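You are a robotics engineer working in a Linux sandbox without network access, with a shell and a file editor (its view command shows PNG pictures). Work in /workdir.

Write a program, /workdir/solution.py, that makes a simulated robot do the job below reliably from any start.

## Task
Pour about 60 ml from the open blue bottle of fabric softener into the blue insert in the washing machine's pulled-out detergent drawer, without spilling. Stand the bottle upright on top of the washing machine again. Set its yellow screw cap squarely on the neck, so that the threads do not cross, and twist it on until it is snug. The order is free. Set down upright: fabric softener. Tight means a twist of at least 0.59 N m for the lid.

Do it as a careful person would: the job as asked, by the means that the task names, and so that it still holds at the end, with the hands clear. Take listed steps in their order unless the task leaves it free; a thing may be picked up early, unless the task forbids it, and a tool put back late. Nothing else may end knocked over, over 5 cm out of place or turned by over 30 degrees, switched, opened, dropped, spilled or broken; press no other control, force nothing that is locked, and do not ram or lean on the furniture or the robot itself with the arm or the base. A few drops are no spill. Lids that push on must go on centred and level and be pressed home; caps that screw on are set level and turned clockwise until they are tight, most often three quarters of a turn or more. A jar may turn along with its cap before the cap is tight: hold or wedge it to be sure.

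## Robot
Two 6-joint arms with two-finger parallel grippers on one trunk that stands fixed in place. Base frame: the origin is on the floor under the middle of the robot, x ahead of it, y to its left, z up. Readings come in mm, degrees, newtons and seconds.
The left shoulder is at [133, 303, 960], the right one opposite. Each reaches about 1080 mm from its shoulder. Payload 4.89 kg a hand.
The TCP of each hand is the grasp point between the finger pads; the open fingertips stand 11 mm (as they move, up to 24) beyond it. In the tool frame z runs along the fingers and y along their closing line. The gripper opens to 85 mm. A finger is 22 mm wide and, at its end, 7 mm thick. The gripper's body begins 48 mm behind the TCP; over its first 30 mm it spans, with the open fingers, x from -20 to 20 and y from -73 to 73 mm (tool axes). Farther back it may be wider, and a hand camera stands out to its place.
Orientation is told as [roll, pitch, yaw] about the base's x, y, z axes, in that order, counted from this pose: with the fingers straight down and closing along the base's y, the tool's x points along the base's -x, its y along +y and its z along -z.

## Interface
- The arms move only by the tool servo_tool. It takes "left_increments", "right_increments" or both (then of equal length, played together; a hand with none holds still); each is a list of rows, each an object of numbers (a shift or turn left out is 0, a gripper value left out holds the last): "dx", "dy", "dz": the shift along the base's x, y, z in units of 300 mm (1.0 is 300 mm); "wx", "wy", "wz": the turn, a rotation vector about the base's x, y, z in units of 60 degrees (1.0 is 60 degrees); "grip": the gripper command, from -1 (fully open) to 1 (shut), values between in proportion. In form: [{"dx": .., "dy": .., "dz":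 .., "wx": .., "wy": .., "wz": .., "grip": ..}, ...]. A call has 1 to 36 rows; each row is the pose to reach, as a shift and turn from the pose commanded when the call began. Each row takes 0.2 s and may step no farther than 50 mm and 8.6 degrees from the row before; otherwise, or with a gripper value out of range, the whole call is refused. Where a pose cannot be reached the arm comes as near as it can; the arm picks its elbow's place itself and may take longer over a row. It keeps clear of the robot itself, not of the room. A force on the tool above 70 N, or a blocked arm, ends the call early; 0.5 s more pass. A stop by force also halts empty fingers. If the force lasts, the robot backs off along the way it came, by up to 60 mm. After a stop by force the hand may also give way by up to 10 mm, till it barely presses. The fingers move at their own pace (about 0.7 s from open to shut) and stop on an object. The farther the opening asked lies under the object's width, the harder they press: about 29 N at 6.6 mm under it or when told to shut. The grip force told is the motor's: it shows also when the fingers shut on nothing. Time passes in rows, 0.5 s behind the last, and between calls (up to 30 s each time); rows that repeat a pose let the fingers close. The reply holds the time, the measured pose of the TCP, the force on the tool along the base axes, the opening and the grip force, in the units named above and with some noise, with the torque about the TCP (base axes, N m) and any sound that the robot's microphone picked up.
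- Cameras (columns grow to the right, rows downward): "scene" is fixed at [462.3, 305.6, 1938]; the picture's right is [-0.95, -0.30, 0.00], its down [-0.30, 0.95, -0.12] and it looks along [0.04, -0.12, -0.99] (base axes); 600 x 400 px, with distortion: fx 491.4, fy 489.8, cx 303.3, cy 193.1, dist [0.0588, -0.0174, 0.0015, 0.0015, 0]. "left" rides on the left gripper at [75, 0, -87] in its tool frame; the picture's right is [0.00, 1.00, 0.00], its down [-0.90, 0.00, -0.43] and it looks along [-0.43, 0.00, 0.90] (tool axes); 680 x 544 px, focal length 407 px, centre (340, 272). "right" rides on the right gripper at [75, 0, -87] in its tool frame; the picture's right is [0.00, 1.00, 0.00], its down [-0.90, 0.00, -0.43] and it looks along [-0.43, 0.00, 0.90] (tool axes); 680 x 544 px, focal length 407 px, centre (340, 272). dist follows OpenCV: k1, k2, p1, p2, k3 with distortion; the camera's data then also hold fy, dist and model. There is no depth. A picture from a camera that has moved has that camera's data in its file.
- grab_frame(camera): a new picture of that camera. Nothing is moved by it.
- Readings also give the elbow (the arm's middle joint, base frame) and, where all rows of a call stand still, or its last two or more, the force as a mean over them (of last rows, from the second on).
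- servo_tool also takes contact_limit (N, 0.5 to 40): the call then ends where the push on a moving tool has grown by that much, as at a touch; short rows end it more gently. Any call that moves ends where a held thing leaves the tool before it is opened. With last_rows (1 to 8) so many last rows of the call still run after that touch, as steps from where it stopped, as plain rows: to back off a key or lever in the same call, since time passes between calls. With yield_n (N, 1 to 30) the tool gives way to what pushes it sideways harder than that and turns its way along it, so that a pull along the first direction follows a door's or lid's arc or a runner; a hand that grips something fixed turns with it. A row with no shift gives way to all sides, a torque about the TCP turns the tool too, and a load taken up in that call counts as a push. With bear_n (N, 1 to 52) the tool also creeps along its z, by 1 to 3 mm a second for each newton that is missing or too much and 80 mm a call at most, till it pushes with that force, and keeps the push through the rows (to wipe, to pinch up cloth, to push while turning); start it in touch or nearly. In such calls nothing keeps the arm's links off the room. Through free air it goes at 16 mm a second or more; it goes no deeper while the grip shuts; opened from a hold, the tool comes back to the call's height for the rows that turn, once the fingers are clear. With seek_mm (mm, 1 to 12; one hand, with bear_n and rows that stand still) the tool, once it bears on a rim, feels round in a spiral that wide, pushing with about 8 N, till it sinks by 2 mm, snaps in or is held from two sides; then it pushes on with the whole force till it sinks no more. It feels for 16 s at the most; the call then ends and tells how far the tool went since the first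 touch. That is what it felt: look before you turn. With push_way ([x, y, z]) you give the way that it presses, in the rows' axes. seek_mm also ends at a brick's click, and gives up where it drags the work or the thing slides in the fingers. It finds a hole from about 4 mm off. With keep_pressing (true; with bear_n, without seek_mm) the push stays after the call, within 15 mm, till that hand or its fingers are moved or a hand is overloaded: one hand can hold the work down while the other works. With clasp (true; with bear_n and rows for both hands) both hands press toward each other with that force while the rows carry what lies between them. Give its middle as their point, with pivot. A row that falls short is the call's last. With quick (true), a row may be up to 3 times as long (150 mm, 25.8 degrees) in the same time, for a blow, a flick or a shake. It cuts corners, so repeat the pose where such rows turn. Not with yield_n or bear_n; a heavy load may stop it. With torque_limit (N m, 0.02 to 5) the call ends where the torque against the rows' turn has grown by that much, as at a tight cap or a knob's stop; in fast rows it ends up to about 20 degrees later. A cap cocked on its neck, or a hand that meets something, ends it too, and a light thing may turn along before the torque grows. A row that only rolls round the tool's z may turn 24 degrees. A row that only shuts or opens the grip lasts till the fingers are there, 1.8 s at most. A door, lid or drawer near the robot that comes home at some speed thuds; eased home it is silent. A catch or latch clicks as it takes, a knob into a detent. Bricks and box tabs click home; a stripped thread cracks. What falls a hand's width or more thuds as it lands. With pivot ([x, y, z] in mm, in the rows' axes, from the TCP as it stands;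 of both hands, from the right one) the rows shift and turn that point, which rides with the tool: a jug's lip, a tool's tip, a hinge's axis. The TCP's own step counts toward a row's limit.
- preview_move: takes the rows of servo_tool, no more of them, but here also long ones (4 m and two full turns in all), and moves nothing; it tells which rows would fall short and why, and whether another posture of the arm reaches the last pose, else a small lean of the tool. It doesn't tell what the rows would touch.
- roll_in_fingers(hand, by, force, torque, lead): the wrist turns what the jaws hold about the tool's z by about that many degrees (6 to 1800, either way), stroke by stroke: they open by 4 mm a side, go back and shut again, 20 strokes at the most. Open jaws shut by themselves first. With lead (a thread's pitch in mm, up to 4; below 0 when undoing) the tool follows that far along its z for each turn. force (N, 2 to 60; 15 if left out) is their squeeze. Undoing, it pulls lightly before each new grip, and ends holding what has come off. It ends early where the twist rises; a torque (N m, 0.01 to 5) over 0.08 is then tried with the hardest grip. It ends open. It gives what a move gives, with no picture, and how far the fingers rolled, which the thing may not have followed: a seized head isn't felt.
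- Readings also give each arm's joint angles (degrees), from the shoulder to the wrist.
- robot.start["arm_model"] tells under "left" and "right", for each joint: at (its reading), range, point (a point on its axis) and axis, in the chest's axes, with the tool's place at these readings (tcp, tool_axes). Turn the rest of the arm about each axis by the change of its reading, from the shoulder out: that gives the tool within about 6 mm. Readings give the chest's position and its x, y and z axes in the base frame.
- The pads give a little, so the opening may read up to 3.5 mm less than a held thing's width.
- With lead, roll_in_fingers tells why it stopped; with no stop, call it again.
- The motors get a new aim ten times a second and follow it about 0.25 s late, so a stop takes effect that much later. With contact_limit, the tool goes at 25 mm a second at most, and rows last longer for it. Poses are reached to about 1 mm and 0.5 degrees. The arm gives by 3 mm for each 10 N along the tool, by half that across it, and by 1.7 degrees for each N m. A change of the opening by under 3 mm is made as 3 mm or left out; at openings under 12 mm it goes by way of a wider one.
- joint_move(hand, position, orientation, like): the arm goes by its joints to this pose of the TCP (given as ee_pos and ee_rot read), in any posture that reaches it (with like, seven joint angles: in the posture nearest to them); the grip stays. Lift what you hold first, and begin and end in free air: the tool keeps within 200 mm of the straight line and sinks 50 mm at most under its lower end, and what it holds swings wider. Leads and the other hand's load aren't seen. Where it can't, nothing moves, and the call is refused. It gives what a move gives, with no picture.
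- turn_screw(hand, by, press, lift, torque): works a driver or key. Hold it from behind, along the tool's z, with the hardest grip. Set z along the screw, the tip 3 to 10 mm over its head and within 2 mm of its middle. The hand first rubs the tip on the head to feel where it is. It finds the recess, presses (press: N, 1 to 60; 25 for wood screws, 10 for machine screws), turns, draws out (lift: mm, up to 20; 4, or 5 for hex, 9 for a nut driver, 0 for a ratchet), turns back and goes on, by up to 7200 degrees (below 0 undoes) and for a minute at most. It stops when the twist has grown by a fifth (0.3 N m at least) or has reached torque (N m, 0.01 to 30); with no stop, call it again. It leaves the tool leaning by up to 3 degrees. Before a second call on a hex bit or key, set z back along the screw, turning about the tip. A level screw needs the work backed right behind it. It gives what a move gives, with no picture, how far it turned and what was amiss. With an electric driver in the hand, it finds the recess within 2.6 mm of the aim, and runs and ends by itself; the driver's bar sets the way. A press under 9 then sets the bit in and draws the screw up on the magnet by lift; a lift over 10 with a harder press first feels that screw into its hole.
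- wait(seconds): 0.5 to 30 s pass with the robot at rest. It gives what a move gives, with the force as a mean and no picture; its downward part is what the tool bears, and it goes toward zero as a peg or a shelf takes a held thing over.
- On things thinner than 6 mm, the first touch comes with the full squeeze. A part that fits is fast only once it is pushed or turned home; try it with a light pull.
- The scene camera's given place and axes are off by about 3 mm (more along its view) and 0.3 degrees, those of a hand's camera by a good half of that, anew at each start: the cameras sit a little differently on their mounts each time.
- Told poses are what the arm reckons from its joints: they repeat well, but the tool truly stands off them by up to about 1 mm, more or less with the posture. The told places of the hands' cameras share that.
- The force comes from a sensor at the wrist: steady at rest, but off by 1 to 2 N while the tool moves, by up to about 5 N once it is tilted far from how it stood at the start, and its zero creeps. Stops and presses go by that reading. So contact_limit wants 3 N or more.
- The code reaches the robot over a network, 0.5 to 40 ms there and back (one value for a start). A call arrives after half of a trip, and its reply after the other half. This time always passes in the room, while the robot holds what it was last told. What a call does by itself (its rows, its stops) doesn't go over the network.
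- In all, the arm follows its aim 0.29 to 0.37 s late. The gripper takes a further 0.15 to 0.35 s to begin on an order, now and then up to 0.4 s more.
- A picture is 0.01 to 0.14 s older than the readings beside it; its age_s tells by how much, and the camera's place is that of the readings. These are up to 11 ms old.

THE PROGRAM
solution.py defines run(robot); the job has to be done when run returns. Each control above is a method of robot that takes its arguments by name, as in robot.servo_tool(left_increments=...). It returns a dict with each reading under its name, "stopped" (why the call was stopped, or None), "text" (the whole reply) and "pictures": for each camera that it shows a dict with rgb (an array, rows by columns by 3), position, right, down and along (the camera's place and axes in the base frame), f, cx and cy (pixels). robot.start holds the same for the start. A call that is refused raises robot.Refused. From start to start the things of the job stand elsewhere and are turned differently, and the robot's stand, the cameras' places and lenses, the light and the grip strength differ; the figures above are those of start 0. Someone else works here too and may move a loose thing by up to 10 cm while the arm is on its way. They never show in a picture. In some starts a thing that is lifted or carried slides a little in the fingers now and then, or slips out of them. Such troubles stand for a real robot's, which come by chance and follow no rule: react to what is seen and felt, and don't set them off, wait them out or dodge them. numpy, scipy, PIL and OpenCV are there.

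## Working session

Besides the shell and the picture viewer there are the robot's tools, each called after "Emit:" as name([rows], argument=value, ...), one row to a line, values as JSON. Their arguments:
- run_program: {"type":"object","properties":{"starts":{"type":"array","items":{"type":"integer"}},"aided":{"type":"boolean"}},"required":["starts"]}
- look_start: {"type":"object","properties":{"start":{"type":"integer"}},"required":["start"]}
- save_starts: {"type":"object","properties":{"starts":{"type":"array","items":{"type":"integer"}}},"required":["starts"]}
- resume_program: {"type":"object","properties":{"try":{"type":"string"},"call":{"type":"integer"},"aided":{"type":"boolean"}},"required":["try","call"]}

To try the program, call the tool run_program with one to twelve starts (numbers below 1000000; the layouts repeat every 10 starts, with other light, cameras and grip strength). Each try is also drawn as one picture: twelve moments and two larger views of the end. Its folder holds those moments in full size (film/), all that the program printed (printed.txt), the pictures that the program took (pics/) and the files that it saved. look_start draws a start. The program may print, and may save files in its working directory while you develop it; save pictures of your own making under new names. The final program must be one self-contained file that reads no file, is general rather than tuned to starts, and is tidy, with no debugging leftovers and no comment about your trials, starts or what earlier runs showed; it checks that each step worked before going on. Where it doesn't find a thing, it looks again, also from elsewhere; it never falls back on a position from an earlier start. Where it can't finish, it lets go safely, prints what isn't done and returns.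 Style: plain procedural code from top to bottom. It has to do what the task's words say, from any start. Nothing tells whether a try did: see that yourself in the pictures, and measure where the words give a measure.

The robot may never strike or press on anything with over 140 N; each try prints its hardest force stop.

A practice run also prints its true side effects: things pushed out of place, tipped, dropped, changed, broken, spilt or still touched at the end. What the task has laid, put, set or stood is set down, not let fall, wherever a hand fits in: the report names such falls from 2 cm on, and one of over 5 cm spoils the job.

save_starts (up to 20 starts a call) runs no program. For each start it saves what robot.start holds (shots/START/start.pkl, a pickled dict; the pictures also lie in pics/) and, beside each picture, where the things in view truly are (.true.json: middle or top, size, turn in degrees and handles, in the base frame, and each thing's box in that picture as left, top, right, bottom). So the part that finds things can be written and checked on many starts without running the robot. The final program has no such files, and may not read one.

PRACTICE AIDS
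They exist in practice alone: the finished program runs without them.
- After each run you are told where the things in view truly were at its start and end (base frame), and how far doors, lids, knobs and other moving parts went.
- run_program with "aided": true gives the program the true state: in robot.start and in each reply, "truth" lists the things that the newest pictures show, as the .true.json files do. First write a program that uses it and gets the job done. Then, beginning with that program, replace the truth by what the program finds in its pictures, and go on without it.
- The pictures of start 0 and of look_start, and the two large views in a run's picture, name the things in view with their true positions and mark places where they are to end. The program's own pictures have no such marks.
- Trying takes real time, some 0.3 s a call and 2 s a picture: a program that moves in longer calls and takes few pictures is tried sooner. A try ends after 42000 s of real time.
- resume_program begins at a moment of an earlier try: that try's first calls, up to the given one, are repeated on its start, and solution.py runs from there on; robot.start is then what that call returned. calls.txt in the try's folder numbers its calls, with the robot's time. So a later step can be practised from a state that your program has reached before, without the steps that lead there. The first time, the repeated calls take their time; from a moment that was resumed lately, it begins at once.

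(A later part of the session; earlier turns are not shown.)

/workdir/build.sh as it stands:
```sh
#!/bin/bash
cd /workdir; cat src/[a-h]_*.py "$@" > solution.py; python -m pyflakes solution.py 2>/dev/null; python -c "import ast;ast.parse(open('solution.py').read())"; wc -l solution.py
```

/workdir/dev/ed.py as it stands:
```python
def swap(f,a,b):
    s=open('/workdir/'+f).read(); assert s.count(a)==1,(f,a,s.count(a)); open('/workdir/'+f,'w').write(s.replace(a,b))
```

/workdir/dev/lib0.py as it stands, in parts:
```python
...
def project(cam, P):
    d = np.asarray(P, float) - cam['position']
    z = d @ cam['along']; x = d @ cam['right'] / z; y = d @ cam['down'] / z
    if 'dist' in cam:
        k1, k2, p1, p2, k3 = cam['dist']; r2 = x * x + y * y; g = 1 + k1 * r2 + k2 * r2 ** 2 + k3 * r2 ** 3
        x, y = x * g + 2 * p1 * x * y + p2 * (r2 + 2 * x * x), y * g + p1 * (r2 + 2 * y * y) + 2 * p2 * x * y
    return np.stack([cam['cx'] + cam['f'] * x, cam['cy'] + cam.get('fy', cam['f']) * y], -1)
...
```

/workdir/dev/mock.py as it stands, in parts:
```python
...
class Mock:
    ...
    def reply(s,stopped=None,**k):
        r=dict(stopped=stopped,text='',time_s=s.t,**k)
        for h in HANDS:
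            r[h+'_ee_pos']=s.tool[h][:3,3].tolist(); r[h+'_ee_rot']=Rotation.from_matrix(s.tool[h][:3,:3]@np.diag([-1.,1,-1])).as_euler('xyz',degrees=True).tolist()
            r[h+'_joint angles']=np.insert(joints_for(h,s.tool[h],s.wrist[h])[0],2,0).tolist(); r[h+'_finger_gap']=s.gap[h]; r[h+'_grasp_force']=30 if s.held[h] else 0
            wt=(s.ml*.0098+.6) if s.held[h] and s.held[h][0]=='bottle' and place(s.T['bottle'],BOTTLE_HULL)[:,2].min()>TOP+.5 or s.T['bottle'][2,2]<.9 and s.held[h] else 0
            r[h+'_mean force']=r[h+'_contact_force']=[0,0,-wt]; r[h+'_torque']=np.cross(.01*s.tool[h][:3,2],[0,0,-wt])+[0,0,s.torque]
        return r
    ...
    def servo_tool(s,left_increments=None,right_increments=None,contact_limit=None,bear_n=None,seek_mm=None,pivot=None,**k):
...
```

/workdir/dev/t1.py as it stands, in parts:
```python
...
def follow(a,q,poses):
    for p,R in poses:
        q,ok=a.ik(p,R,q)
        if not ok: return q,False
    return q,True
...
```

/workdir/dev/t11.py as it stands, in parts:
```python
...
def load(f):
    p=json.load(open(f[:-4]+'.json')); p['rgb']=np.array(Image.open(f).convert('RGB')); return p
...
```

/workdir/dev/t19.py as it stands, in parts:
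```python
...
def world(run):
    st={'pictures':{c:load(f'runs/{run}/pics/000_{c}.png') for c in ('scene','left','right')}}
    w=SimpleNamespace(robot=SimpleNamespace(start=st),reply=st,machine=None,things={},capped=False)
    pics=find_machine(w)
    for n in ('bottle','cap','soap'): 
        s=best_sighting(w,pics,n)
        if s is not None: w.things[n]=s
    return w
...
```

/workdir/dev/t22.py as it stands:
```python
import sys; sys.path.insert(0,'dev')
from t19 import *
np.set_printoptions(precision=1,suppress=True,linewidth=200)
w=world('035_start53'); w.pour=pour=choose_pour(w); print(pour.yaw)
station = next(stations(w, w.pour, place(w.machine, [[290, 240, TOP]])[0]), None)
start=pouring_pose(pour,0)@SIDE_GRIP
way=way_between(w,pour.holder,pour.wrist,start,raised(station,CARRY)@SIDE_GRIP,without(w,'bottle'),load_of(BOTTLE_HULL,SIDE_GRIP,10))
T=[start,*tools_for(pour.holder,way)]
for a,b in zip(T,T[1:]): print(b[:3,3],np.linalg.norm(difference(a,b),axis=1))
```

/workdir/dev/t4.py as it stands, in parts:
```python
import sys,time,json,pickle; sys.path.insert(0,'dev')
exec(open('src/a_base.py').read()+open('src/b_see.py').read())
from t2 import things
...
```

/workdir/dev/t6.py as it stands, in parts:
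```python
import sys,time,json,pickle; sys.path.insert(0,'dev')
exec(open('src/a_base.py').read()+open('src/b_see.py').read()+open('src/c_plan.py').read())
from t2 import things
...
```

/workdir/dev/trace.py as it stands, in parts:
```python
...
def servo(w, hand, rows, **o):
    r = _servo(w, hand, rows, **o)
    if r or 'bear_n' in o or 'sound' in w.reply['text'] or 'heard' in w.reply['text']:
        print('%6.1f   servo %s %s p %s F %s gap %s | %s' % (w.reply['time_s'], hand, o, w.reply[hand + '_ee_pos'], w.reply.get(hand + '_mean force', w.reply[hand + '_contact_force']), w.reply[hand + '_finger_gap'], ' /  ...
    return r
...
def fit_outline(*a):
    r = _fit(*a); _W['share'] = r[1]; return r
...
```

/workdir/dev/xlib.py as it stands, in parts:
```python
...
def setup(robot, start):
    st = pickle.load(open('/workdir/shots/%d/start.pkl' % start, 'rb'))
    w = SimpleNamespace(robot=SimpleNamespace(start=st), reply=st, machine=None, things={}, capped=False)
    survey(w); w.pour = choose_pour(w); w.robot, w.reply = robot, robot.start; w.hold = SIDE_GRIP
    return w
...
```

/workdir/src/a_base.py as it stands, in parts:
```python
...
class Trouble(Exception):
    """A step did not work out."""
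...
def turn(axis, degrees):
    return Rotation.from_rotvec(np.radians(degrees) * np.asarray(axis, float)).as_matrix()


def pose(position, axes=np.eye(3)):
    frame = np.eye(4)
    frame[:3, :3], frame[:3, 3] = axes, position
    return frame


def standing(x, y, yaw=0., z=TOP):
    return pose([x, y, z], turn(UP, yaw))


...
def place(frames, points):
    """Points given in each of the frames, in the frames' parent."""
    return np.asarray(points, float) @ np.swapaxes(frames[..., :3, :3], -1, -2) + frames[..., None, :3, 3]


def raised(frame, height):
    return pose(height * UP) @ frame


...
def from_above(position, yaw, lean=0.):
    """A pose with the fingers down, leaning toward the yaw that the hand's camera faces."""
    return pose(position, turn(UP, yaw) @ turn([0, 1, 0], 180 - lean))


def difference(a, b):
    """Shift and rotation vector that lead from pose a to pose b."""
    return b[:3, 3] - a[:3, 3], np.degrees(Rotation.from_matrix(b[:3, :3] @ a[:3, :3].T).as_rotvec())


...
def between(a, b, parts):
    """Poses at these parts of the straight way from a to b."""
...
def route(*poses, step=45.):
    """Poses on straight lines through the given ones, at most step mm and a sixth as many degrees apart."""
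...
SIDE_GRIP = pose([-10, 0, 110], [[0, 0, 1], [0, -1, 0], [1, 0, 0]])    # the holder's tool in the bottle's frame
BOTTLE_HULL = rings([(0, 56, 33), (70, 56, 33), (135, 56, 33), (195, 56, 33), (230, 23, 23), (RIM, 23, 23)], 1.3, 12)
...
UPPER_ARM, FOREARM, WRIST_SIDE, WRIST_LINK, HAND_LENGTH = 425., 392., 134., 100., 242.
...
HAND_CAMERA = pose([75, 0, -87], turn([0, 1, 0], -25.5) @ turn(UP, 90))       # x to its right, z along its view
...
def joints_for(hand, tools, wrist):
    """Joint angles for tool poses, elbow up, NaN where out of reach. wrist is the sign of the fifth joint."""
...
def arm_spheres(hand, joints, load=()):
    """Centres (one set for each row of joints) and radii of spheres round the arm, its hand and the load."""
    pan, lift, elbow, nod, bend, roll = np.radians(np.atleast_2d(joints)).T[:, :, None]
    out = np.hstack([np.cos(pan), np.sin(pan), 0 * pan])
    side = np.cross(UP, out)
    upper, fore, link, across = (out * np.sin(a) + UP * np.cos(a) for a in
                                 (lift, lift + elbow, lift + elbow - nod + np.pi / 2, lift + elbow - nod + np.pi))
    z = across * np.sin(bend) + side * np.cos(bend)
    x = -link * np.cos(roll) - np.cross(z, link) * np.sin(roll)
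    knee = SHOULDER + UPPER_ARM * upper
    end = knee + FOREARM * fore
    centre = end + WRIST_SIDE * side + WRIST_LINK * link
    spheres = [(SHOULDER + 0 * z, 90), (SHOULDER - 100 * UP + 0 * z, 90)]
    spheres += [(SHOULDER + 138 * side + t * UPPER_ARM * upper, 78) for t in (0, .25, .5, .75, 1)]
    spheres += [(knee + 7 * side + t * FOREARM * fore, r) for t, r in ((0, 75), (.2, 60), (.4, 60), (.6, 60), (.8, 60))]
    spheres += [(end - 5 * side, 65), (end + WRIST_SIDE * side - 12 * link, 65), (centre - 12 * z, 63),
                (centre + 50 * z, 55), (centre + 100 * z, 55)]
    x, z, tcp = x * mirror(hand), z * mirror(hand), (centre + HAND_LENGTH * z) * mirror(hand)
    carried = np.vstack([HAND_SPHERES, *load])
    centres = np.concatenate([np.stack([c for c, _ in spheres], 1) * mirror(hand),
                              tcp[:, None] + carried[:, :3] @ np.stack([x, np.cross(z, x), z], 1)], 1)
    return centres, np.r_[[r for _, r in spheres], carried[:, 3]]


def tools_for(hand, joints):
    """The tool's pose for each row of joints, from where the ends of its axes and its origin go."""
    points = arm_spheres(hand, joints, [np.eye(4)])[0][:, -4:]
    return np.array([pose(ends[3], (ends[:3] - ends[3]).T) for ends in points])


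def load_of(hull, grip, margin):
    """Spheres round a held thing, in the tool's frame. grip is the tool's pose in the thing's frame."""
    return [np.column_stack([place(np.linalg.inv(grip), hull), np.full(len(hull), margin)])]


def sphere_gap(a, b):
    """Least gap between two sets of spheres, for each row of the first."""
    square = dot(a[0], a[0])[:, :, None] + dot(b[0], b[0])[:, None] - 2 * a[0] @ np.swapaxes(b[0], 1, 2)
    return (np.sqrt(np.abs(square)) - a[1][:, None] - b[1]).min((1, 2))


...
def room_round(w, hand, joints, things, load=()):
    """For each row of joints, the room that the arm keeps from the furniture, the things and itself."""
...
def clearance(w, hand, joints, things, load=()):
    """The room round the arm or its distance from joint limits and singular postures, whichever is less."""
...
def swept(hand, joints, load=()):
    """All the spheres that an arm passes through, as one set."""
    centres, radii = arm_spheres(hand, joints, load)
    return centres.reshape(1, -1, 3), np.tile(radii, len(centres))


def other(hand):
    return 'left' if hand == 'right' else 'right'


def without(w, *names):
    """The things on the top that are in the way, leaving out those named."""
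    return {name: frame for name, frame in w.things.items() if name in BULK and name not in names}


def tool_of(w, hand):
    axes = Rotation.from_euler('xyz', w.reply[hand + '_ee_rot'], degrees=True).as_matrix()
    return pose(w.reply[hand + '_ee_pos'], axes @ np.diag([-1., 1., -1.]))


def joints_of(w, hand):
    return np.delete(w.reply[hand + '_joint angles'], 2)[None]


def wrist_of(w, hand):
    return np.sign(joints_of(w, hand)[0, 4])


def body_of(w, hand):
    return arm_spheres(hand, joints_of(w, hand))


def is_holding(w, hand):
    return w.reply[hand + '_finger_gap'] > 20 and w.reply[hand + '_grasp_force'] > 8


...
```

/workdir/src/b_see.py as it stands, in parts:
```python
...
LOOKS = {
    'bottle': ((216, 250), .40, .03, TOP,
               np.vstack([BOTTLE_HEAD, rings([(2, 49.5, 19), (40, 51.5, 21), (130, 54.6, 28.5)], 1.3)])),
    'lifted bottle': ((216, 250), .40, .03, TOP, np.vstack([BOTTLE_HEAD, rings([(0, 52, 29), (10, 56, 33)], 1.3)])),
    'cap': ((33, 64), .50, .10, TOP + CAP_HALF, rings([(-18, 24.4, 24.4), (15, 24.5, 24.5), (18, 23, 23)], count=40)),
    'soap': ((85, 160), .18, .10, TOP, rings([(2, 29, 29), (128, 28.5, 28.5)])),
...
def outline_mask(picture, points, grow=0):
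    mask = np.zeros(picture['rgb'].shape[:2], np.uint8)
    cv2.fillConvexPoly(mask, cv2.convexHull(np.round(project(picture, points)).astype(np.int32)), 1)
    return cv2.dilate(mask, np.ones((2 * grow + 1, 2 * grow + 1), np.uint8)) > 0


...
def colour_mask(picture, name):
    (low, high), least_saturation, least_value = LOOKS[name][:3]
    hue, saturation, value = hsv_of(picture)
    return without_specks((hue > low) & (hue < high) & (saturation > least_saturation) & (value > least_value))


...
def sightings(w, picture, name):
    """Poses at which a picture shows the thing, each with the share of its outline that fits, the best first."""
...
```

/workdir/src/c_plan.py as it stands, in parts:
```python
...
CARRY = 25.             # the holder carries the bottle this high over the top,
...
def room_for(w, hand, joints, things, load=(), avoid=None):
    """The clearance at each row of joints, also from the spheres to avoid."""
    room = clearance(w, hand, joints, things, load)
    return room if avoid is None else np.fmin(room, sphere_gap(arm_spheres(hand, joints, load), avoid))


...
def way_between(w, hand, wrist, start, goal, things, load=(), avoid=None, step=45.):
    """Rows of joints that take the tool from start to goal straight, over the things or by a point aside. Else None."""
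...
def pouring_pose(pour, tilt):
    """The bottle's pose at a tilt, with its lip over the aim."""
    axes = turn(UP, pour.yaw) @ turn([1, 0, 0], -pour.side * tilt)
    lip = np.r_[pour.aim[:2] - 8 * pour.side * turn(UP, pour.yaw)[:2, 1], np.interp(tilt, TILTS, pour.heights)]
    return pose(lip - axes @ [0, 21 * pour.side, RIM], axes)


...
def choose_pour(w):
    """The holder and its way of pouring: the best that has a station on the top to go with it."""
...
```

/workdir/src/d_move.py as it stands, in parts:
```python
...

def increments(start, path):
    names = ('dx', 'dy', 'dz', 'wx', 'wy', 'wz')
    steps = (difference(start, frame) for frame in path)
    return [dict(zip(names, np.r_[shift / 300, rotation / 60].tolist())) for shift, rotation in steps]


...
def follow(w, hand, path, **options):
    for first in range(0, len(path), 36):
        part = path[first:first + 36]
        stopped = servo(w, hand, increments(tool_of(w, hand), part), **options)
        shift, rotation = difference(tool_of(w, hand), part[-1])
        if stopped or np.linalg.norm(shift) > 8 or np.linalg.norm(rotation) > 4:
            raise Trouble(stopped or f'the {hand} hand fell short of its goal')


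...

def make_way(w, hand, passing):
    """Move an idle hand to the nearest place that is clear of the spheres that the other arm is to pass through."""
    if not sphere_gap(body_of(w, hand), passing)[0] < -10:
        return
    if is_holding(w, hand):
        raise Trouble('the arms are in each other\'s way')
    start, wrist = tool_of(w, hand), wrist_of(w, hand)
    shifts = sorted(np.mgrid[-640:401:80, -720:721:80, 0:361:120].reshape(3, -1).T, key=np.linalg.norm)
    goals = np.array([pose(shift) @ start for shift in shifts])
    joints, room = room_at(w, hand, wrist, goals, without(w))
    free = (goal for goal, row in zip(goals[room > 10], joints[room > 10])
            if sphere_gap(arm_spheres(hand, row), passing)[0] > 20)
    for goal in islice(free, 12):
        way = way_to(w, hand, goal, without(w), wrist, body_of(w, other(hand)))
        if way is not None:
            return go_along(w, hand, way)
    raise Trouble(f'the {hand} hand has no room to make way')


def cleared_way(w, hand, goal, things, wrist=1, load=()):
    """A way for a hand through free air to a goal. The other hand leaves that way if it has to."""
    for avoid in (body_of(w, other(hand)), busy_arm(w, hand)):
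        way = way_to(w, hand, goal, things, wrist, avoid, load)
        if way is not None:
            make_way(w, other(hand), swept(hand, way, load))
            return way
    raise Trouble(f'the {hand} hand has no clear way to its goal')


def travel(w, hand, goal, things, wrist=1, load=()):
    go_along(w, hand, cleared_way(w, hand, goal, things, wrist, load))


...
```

View /workdir/runs/035_start53/film.png

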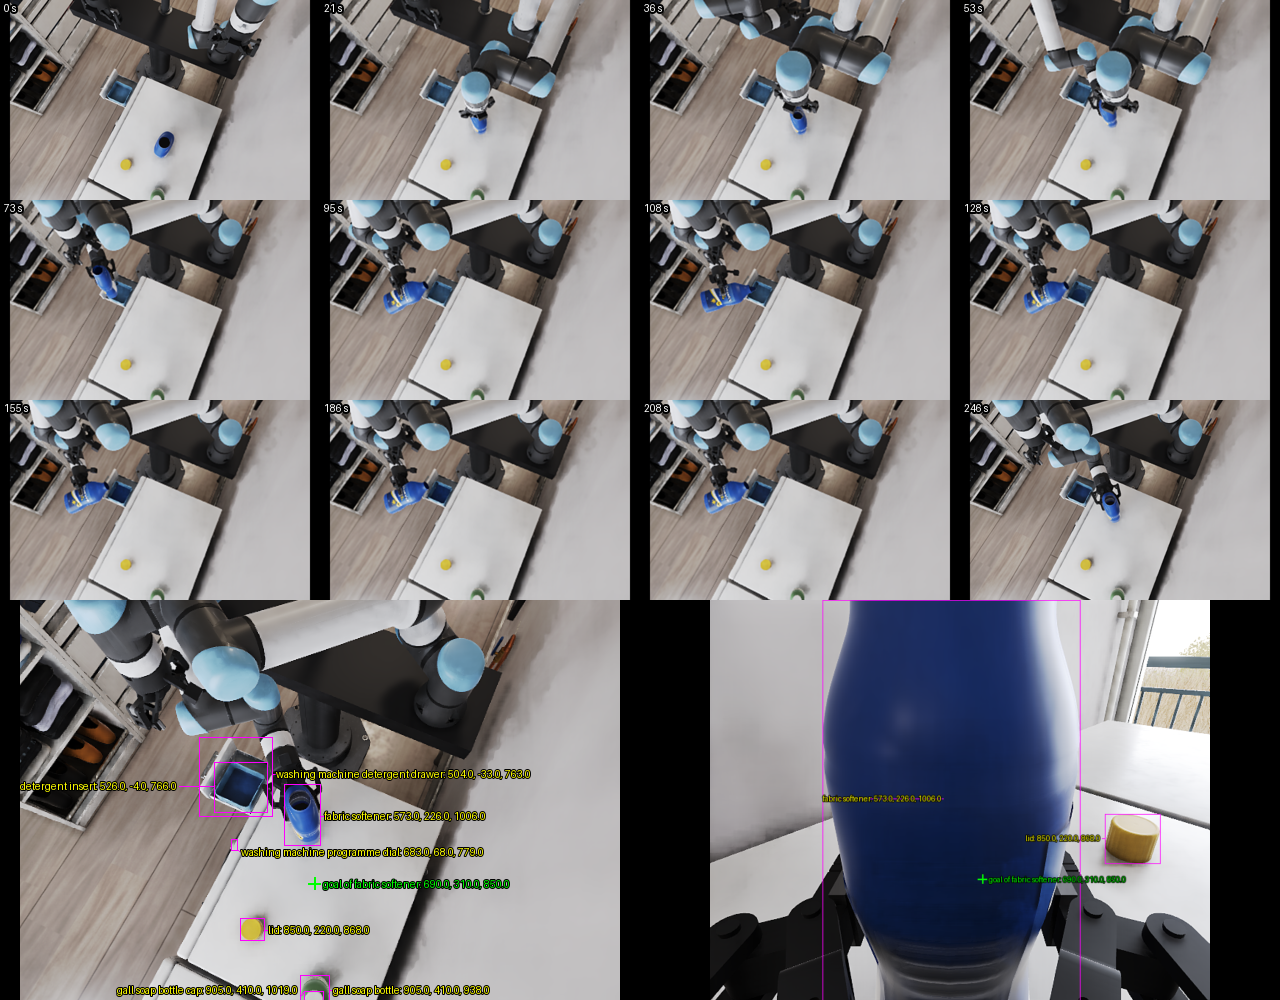

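```bash
cd /workdir; cat >> dev/t22.py <<'E'
p=load('runs/035_start53/pics/185_left.png'); cam=pose(p['position'],np.column_stack([p['right'],p['down'],p['along']])); L=cam@np.linalg.inv(HAND_CAMERA); print(L)
ql=joints_for('left',L,1); print(ql); av=arm_spheres('left',ql); ld=load_of(BOTTLE_HULL,SIDE_GRIP,10)
way=way_between(w,pour.holder,pour.wrist,start,raised(station,CARRY)@SIDE_GRIP,without(w,'bottle'),ld,av)
for q,t in zip(way,tools_for('right',way)):
    c,r=arm_spheres('right',q); d=np.linalg.norm(c[0][:,None]-av[0][0][None],axis=2)-r[:,None]-av[1]
    print(t[:3,3],q,d.min().round(1),np.unravel_index(d.argmin(),d.shape),room_round(w,'right',q[None],{}))
E
python dev/t22.py | tail -22
cp solution.py /tmp/sol_keep.py
cat > solution.py <<'E'
def run(robot):
    s = robot.start
    print(s['text'])
    for d in ((10, 25), (5, 10), (20, 0), (0, 20), (-20, 0)):
        r = robot.preview_move(right_increments=[dict(dx=d[0] / 300, dy=d[1] / 300)])
        print(d, r['text'][:600])
    r = robot.servo_tool(right_increments=[dict(dx=10 / 300, dy=25 / 300)], contact_limit=6)
    print(r['stopped'], r['text'])
E
```

```text
[591.3 216.1 985. ] [37.2  0. ]
[597.2 244.5 985. ] [29.  0.]
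[600.9 262.5 985. ] [18.4  0. ]
[602.2 268.7 985. ] [6.3 0. ]
[[  -0.     1.     0.   525.3]
 [   1.     0.    -0.   -67.8]
 [  -0.     0.    -1.  1190.1]
 [   0.     0.     0.     1. ]]
[[ 34.8  24.7  52.7  77.5  89.8 -55. ]]
[535.5 -25.7 985. ] [ 15.5  12.2 125.6  47.8 -60.5  -0. ] 73.6 (np.int64(18), np.int64(23)) [90.]
[526.7   2.2 985. ] [ 20.1  13.4 124.   47.4 -65.1  -0. ] 71.8 (np.int64(18), np.int64(23)) [90.8]
[514.6  40.3 985. ] [ 26.2  15.4 121.2  46.6 -71.2  -0. ] 80.4 (np.int64(18), np.int64(23)) [100.6]
[502.5  78.3 985. ] [ 32.   17.7 117.9  45.6 -77.   -0. ] 97.1 (np.int64(13), np.int64(23)) [75.1]
[493.7 106.2 985. ] [ 35.9  19.5 115.1  44.7 -80.9  -0. ] 89.2 (np.int64(12), np.int64(23)) [62.3]
[490.5 116.4 985. ] [ 37.2  20.2 114.1  44.3 -82.2  -0. ] 81.8 (np.int64(12), np.int64(23)) [59.4]
[496.  123.9 985. ] [ 37.6  21.3 112.5  43.8 -82.6  -0. ] 74.1 (np.int64(12), np.int64(23)) [58.]
[511.5 145.1 985. ] [ 38.5  24.1 108.   42.1 -83.5  -0. ] 54.4 (np.int64(12), np.int64(23)) [57.]
[533.9 175.6 985. ] [ 39.6  28.3 101.2  39.5 -84.6  -0. ] 32.8 (np.int64(12), np.int64(23)) [57.]
[558.8 209.5 985. ] [ 40.7  32.9  93.3  36.2 -85.7  -0. ] 12.5 (np.int64(11), np.int64(23)) [57.]
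[581.2 240.  985. ] [ 41.5  37.3  85.7  33.  -86.5  -0. ] -4.5 (np.int64(11), np.int64(23)) [57.]
[596.7 261.1 985. ] [ 42.   40.4  80.1  30.5 -87.   -0. ] -5.9 (np.int64(11), np.int64(23)) [57.]
[602.2 268.7 985. ] [ 42.2  41.5  78.1  29.6 -87.2  -0. ] -4.0 (np.int64(11), np.int64(23)) [57.]
```

```bash
cd /workdir; cat > dev/x30.py <<'E'


def run(robot):
    w = setup(robot, 3)
    np.set_printoptions(precision=1, suppress=True, linewidth=200)
    rng = np.random.default_rng(1); out = []
    def probe(hand, n):
        t0 = tool_of(w, hand); av = body_of(w, other(hand)); k = 0
        for _ in range(3000):
            g = pose(t0[:3, 3] + rng.normal(0, 130, 3), turn(rng.normal(0, 1, 3), 15) @ t0[:3, :3])
            path = between(t0, g, np.arange(1, 37) / 36); q = joints_for(hand, path, wrist_of(w, hand))
            if np.isnan(q).any(): continue
            gap = sphere_gap(arm_spheres(hand, q), av)
            ww = SimpleNamespace(machine=pose([9000, 9000, -3000]))
            if gap.min() > -45 or clearance(ww, hand, q, {}).min() < 20: continue
            r = robot.preview_move(**{hand + '_increments': increments(t0, path)})
            out.append(dict(hand=hand, q=q.tolist(), o=joints_of(w, other(hand)).tolist(), gap=gap.tolist(), text=r['text'])); k += 1
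            if k >= n: break
        json.dump(out, open('probe.json', 'w'))
    travel(w, 'left', from_above([525, -68, 1190], 90) @ np.eye(4), without(w))
    print(tool_of(w, 'left'))
    L = np.array([[0, 1, 0, 525.3], [1, 0, 0, -67.8], [0, 0, -1, 1190.1], [0, 0, 0, 1.]])
    travel(w, 'left', L, without(w))
    R = lambda x, y: pose([x, y, 985], (standing(0, 0, 45) @ SIDE_GRIP)[:3, :3])
    travel(w, 'right', R(490.5, 116.4), without(w), -1)
    print(tool_of(w, 'left')[:3, 3])
    probe('right', 25); probe('left', 25)
    for x, y in ((511.5, 145.1), (533.9, 175.6), (546, 192), (558.8, 209.5), (570, 225), (581, 240)):
        servo(w, 'right', increments(tool_of(w, 'right'), [R(x, y)]), contact_limit=6)
        print(x, y, tool_of(w, 'right')[:3, 3], sphere_gap(body_of(w, 'right'), body_of(w, 'left')), w.reply['stopped'], [l for l in w.reply['text'].split('\n') if not l.startswith(('left_', 'right_', 'time', 'chest'))], w.reply['left_contact_force'])
    follow(w, 'right', route(tool_of(w, 'right'), R(490.5, 116.4)))
    for yaw in (0, 60, -60):
        try:
            travel(w, 'left', from_above([560, 200, 1200], yaw), without(w))
            probe('right', 15); probe('left', 25)
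        except Trouble as e: print(e)
E
./build.sh dev/xlib.py dev/x30.py
```

```text
1508 solution.py
```

Emit:
run_program(starts=[3], aided=true)

```text
start 3: the program ran to its end; ended at 70 s after 160 calls; force stops 0; side effects: none; picture: runs/036_start3/film.png
truly, at the start (base frame, mm): fabric softener middle [701.0, 348.0, 981.0], turned -5.0 degrees; detergent insert middle [526.0, -4.0, 766.0], turned 90.0 degrees; washing machine top top [690.0, 310.0, 850.0], turned -90.0 degrees
truly, at the end (base frame, mm): fabric softener middle [701.0, 348.0, 981.0], turned -5.0 degrees; detergent insert middle [526.0, -4.0, 766.0], turned 90.0 degrees; washing machine top top [690.0, 310.0, 850.0], turned -90.0 degrees; washing machine detergent drawer middle [504.0, -33.0, 763.0], slid to 170.0 (shut 0.0, open 170.0); washing machine programme dial middle [683.0, 69.0, 779.0], turned to 0.0 degrees (shut 0.0, open 300.0); lid middle [850.0, 220.0, 868.0], turned -90.0 degrees; washing machine start key middle [878.0, 77.0, 775.0], slid to -0.0 (shut 0.0, open 2.0); gall soap bottle cap middle [905.0, 410.0, 1019.0], turned -90.0 degrees
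truly, parts that move: washing machine detergent drawer slides from 0 (shut) to 170 (open) mm: 170 at the start, 170 to 170 on the way, 170 at the end; washing machine programme dial turns from 0 (shut) to 300 (open) degrees: 0 at the start, 0 to 0 on the way, 0 at the end; washing machine start key slides from 0 (shut) to 2 (open) mm: -0 at the start, -0 to -0 on the way, -0 at the end; washing machine power key slides from 0 (shut) to 2 (open) mm: -0 at the start, -0 to -0 on the way, -0 at the end
[[   0.    -1.    -0.   525.5]
 [  -1.    -0.    -0.   -67.9]
 [   0.     0.    -1.  1189.8]
 [   0.     0.     0.     1. ]]
[ 525.7  -67.  1190.4]
511.5 145.1 [511.2 145.5 985. ] [55.4] None ["right joints allow a turn about the tool's z of: [170.0, -170.0]"] [0.2, 0.7, 0.1]
533.9 175.6 [533.6 175.5 984.9] [31.9] None ["right joints allow a turn about the tool's z of: [170.0, -170.0]"] [0.2, 0.7, -0.1]
546 192 [546.1 191.8 984.8] [27.1] None ["right joints allow a turn about the tool's z of: [170.0, -170.0]"] [0.2, 0.6, 0.0]
558.8 209.5 [559.1 209.6 984.8] [13.3] None ["right joints allow a turn about the tool's z of: [170.0, -170.0]"] [0.3, 0.3, 0.2]
570 225 [569.3 225.2 985.5] [2.6] None ["right joints allow a turn about the tool's z of: [170.0, -170.0]"] [0.1, 0.7, -0.2]
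581 240 [576.6 233.2 985. ] [-2.] None ['right hand out of reach, approached as far as the arm can: row 1 (row 1: the arm would meet the other arm; short by 8.0 mm and 0.0 degrees)', "right joints allow a turn about the tool's z of: [170.0, -170.0]"] [0.2, 0.6, 0.1]
```

```bash
cd /workdir; cat > dev/t23.py <<'E'
import sys,re; sys.path.insert(0,'dev')
from t19 import *
P=json.load(open('runs/036_start3/probe.json')); print(len(P)); print(P[0]['text'][:700])
rows=[]
for e in P:
    m=re.search(r'rows? (\d+)',e['text']); q=np.array(e['q']); av=arm_spheres(other(e['hand']),np.array(e['o']))
    if 'other arm' not in e['text']: print('no:',round(min(e['gap'])),e['text'][:100]); continue
    k=int(m.group(1))-1; c,r=arm_spheres(e['hand'],q[k]); d=np.linalg.norm(c[0][:,None]-av[0][0][None],axis=2)-r[:,None]-av[1]
    i,j=np.unravel_index(d.argmin(),d.shape)
    if e['hand']=='left': i,j=j,i
    rows.append((int(j),int(i),round(e['gap'][max(k-1,0)]),round(e['gap'][k])))
for r in sorted(rows): print(r,end=' ')
E
python dev/t23.py
```

```text
143
right hand would fall short: row 15, 16, 17, 18, 19, 20, 21, 22, 23, 24, 25, 26, 27, 28, 29, 30, 31, 32, 33, 34, 35, 36 (row 15: the arm would meet the other arm; short by 3.0 mm and 1.0 degrees; another posture of the arm reaches the last pose)
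no: -46 every row is in reach
no: -57 every row is in reach
no: -51 every row is in reach
no: -76 every row is in reach
no: -46 every row is in reach
no: -49 every row is in reach
no: -49 every row is in reach
no: -61 every row is in reach
no: -70 every row is in reach
no: -54 every row is in reach
no: -60 every row is in reach
no: -50 every row is in reach
no: -45 every row is in reach
no: -47 every row is in reach
no: -48 every row is in reach
no: -48 every row is in reach
no: -63 every row is in reach
no: -77 every row is in reach
no: -53 every row is in reach
no: -58 every row is in reach
no: -48 every row is in reach
no: -50 every row is in reach
no: -49 every row is in reach
no: -54 every row is in reach
no: -69 every row is in reach
no: -56 every row is in reach
no: -57 every row is in reach
no: -59 every row is in reach
no: -55 every row is in reach
no: -48 every row is in reach
no: -47 every row is in reach
no: -54 every row is in reach
no: -51 every row is in reach
no: -56 every row is in reach
no: -52 every row is in reach
no: -47 every row is in reach
no: -51 every row is in reach
no: -48 every row is in reach
no: -48 every row is in reach
no: -52 every row is in reach
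no: -72 every row is in reach
no: -77 every row is in reach
no: -46 every row is in reach
no: -54 every row is in reach
no: -62 every row is in reach
no: -54 every row is in reach
(3, 15, 0, -10) (4, 13, -28, -36) (5, 13, -39, -47) (8, 18, -16, -25) (13, 10, -34, -41) (13, 13, -37, -47) (13, 13, -36, -42) (13, 13, -16, -29) (13, 18, -40, -50) (13, 18, -39, -49) (13, 21, -18, -25) (14, 13, -40, -41) (16, 18, -59, -56) (16, 21, -51, -52) (17, 17, -63, -66) (17, 17, -48, -49) (18, 12, -11, -13) (18, 13, -42, -52) (18, 13, -38, -45) (18, 13, -36, -44) (18, 13, -36, -38) (18, 13, -35, -41) (18, 13, -29, -30) (18, 13, -28, -34) (18, 13, -24, -27) (18, 13, -23, -32) (18, 13, -17, -25) (18, 15, -44, -49) (18, 15, -31, -38) (18, 16, -59, -58) (18, 18, -45, -41) (18, 18, -37, -39) (19, 13, -41, -51) (19, 13, -38, -44) (19, 13, -31, -37) (19, 17, -44, -44) (20, 17, -62, -53) (20, 18, -34, -42) (21, 12, -13, -16) (21, 12, -7, -4) (21, 12, -5, -11) (21, 12, -4, -9) (21, 12, -3, -6) (21, 12, 8, 5) (21, 12, 14, 5) (21, 13, -36, -39) (21, 13, -30, -34) (21, 13, -20, -26) (21, 13, -19, -27) (21, 13, -18, -24) (21, 13, -17, -29) (21, 13, -16, -25) (21, 13, -13, -19) (21, 13, -11, -15) (21, 13, -11, -15) (21, 13, -10, -19) (21, 13, -8, -14) (21, 13, -2, -7) (21, 13, 2, -4) (21, 13, 9, 1) (22, 13, -16, -26) (22, 16, -39, -39) (22, 17, -51, -59) (22, 17, -48, -49) (23, 11, -7, -8) (23, 11, -5, -9) (23, 11, 3, -4) (23, 12, -11, -16) (23, 12, -7, -15) (23, 12, -7, -13) (23, 12, -5, -10) (23, 12, -2, -8) (23, 12, 0, -7) (23, 12, 0, -4) (23, 12, 1, -4) (23, 12, 3, -2) (23, 12, 4, -2) (23, 12, 5, 1) (23, 12, 6, 3) (23, 12, 10, 2) (23, 13, -26, -31) (23, 13, -22, -27) (23, 13, -20, -29) (23, 13, -17, -25) (23, 13, -17, -23) (23, 13, -14, -19) (23, 13, -13, -24) (23, 13, -12, -17) (23, 13, -5, -14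) (23, 13, -3, -11) (23, 13, -2, -7) (23, 15, -51, -50) (23, 15, -34, -40) (23, 16, -47, -52) (23, 16, -36, -39) (23, 16, -31, -37) (23, 18, -9, -5) 
```

```bash
cd /workdir; cp -r src dev/src_v2; cat > /tmp/e.py <<'E'
import sys; sys.path.insert(0,'dev')
from ed import swap
swap('src/a_base.py','(end - 5 * side, 65), (end + WRIST_SIDE * side - 12 * link, 65)','(end - 5 * side, 72), (end + WRIST_SIDE * side - 12 * link, 67)')
swap('src/c_plan.py','''    """The clearance at each row of joints, also from the spheres to avoid."""''','''    """The clearance at each row of joints, also from the other arm's spheres if they are to be avoided."""''')
swap('src/c_plan.py','sphere_gap(arm_spheres(hand, joints, load), avoid))','sphere_gap(arm_spheres(hand, joints, load), avoid) - 8)')
swap('src/d_move.py','''def increments(start, path):
''','''def increments(start, path):
    """The rows that lead from a pose along a path. A first step that is too long for one row takes two."""
    if any(np.linalg.norm(difference(start, path[0]), axis=1) > [48, 8]):
        path = [*between(start, path[0], [.5]), *path]
''')
swap('src/d_move.py','''range(0, len(path), 36):
        part = path[first:first + 36]''','''range(0, len(path), 35):
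        part = path[first:first + 35]''')
swap('src/d_move.py','''def make_way(w, hand, passing):''','''def make_way(w, hand, passing, margin=-10):''')
swap('src/d_move.py','''    if not sphere_gap(body_of(w, hand), passing)[0] < -10:
        return
    if is_holding(w, hand):
        raise Trouble('the arms are in each other\\'s way')
''','''    gap = sphere_gap(body_of(w, hand), passing)[0]
    if is_holding(w, hand) and gap < -10:
        raise Trouble('the arms are in each other\\'s way')
    if is_holding(w, hand) or not gap < margin:
        return
''')
swap('src/d_move.py','passing)[0] > 20)','passing)[0] > 30)')
swap('src/d_move.py','swept(hand, way, load))','swept(hand, way, load), 20 if load else 3)')
swap('src/e_steps.py','swept(hand, way, load))','swept(hand, way, load), 20)')
E
python /tmp/e.py; cat dev/ed.py; for s in 53 54 56 59; do grep -E "choose_pour|weigh|aim_at" runs/035_start$s/printed.txt | cut -c1-100 | head -5; ls runs/035_start$s/pics/*.png | xargs -n1 basename | tr '\n' ' '; echo; done
```

```text
def swap(f,a,b):
    s=open('/workdir/'+f).read(); assert s.count(a)==1,(f,a,s.count(a)); open('/workdir/'+f,'w').write(s.replace(a,b))
   0.0 choose_pour  -> right yaw 45 side 1 wrist -1 aim [525.3  -8.3] lip 868 
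  77.3 weigh  -> 413.469 tilt 0.5 tare 25 gap 61.1
 103.4 weigh  -> 414.482 tilt 69.9 tare 25 gap 61.6
 103.4 aim_at_insert  -> None <[523.1  -5.  741. ] yaw 90> share 0.31
 133.4 weigh  -> 395.932 tilt 70.2 tare 25 gap 61.6
000_left.png 000_right.png 000_scene.png 003_left.png 006_left.png 017_left.png 023_left.png 025_left.png 068_left.png 069_left.png 070_left.png 096_left.png 097_left.png 098_left.png 121_left.png 122_left.png 123_left.png 144_left.png 145_left.png 146_left.png 166_left.png 167_left.png 185_left.png 
   0.0 choose_pour  -> right yaw 45 side 1 wrist -1 aim [497.8  -6.9] lip 868 
  86.0 weigh  -> 379.178 tilt 0.1 tare 4 gap 60.7
 112.5 weigh  -> 384.147 tilt 70.5 tare 4 gap 60.7
 112.5 aim_at_insert  -> None <[506.3  -6.8 741. ] yaw 89> share 0.34
 143.0 weigh  -> 379.644 tilt 70.2 tare 4 gap 60.7
000_left.png 000_right.png 000_scene.png 003_left.png 006_left.png 021_left.png 026_left.png 029_left.png 074_left.png 075_left.png 076_left.png 102_left.png 103_left.png 104_left.png 129_left.png 131_left.png 132_left.png 155_left.png 156_left.png 157_left.png 178_left.png 179_left.png 204_left.png 206_left.png 211_left.png 213_left.png 217_left.png 220_left.png 237_left.png 
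   0.0 choose_pour  -> right yaw 30 side 1 wrist -1 aim [499.2  18.1] lip 876 
  71.5 weigh  -> 390.953 tilt 0.4 tare -34 gap 61.1
  98.4 weigh  -> 389.295 tilt 69.4 tare -34 gap 59.5
  98.4 aim_at_insert  -> None <[493.7  20.3 741. ] yaw -23> share 0.44
 129.4 weigh  -> 395.962 tilt 69.4 tare -34 gap 59.5
000_left.png 000_right.png 000_scene.png 003_left.png 006_left.png 017_left.png 023_left.png 025_left.png 065_left.png 066_left.png 067_left.png 094_left.png 095_left.png 096_left.png 121_left.png 122_left.png 123_left.png 146_left.png 147_left.png 171_left.png 174_left.png 178_left.png 180_left.png 185_left.png 201_left.png 
   0.0 choose_pour  -> right yaw 45 side 1 wrist -1 aim [451.4  -3.6] lip 868 
  82.9 weigh  -> 500.627 tilt 0.2 tare 61 gap 61.6
 110.2 weigh  -> 499.675 tilt 68.8 tare 61 gap 61.6
 110.2 aim_at_insert  -> None <[451.6  -8.1 741. ] yaw 1> share 0.59
 143.1 weigh  -> 474.399 tilt 68.8 tare 61 gap 61.6
000_left.png 000_right.png 000_scene.png 003_left.png 006_left.png 018_left.png 024_left.png 026_left.png 073_left.png 074_left.png 075_left.png 102_left.png 103_left.png 104_left.png 125_left.png 126_left.png 151_left.png 153_left.png 158_left.png 160_left.png 164_left.png 167_left.png 186_left.png 
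```

```bash
cd /workdir; mkdir -p keep; for s in 53 54 56 59; do mkdir -p keep/$s; cp -r runs/035_start$s/pics keep/$s/; done; cat > dev/t24.py <<'E'
import sys; sys.path.insert(0,'dev')
from t19 import *
import pickle,os
np.set_printoptions(precision=1,suppress=True,linewidth=200)
CASES=[(53,69.9,'068','166'),(54,70.5,'074','178'),(56,69.4,'065','146'),(59,68.8,'073','125')]
def slid(n): return pose(SIDE_GRIP[:3, 3] + [n[0], 0, n[1]], turn([0, 1, 0], n[2])) @ pose(-SIDE_GRIP[:3, 3])
if not os.path.exists('keep/w.pkl'):
    D={}
    for s,t,a,b in CASES:
        w=world(f'035_start{s}'); w.pour=choose_pour(w); w.robot=w.reply=None; D[s]=w
    pickle.dump(D,open('keep/w.pkl','wb'))
D=pickle.load(open('keep/w.pkl','rb'))
def tile(p,m,outlines,size=680):
    pts=np.vstack(outlines); c=((pts.min(0)+pts.max(0))/2).astype(int); r=int(np.ptp(pts,axis=0).max()*.56); K=size/(2*r)
    big=lambda i,it:cv2.warpAffine(i,np.array([[K,0,-(c[0]-r)*K],[0,K,-(c[1]-r)*K]]),(size,size),flags=it)
    im=big(p['rgb'],cv2.INTER_LINEAR)
    cs,_=cv2.findContours(big(m.astype(np.uint8),cv2.INTER_NEAREST),cv2.RETR_EXTERNAL,cv2.CHAIN_APPROX_NONE); cv2.drawContours(im,cs,-1,(255,0,0),1)
    for o,col in zip(outlines,[(0,255,0),(255,255,0),(255,0,255)]): cv2.polylines(im,[cv2.convexHull(((o-c+r)*K).astype(np.int32))],True,col,1)
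    return im
if __name__=='__main__':
  tiles=[]
  for s,t,a,b in CASES:
    w=D[s]; exp=pouring_pose(w.pour,t); p=load(f'keep/{s}/pics/{a}_left.png'); shape=LOOKS['lifted bottle'][4]
    m=colour_mask(p,'bottle')&outline_mask(p,place(exp,shape),30)
    fr,sh=fit_outline(p,m,shape,lambda n:exp@slid(n),[np.zeros(3)]); ins=sightings(w,p,'insert'); print(s,sh,[(x[0],x[1][:2,3]) for x in ins])
    tiles.append(tile(p,m|colour_mask(p,'insert'),[project(p,place(fr,shape)),project(p,place(ins[0][1],LOOKS['insert'][4]))]))
  Image.fromarray(np.vstack([np.hstack(tiles[:2]),np.hstack(tiles[2:])])).save('/tmp/a.png')
E
python dev/t24.py
```

```text
53 0.59375 [(np.float64(0.71875), array([522.9,  -5.1]))]
54 0.53125 [(np.float64(0.59375), array([506.9,  -6.1]))]
56 0.625 [(np.float64(0.46875), array([493.5,  20.1]))]
59 0.78125 [(np.float64(0.625), array([451.6,  -8. ]))]
```

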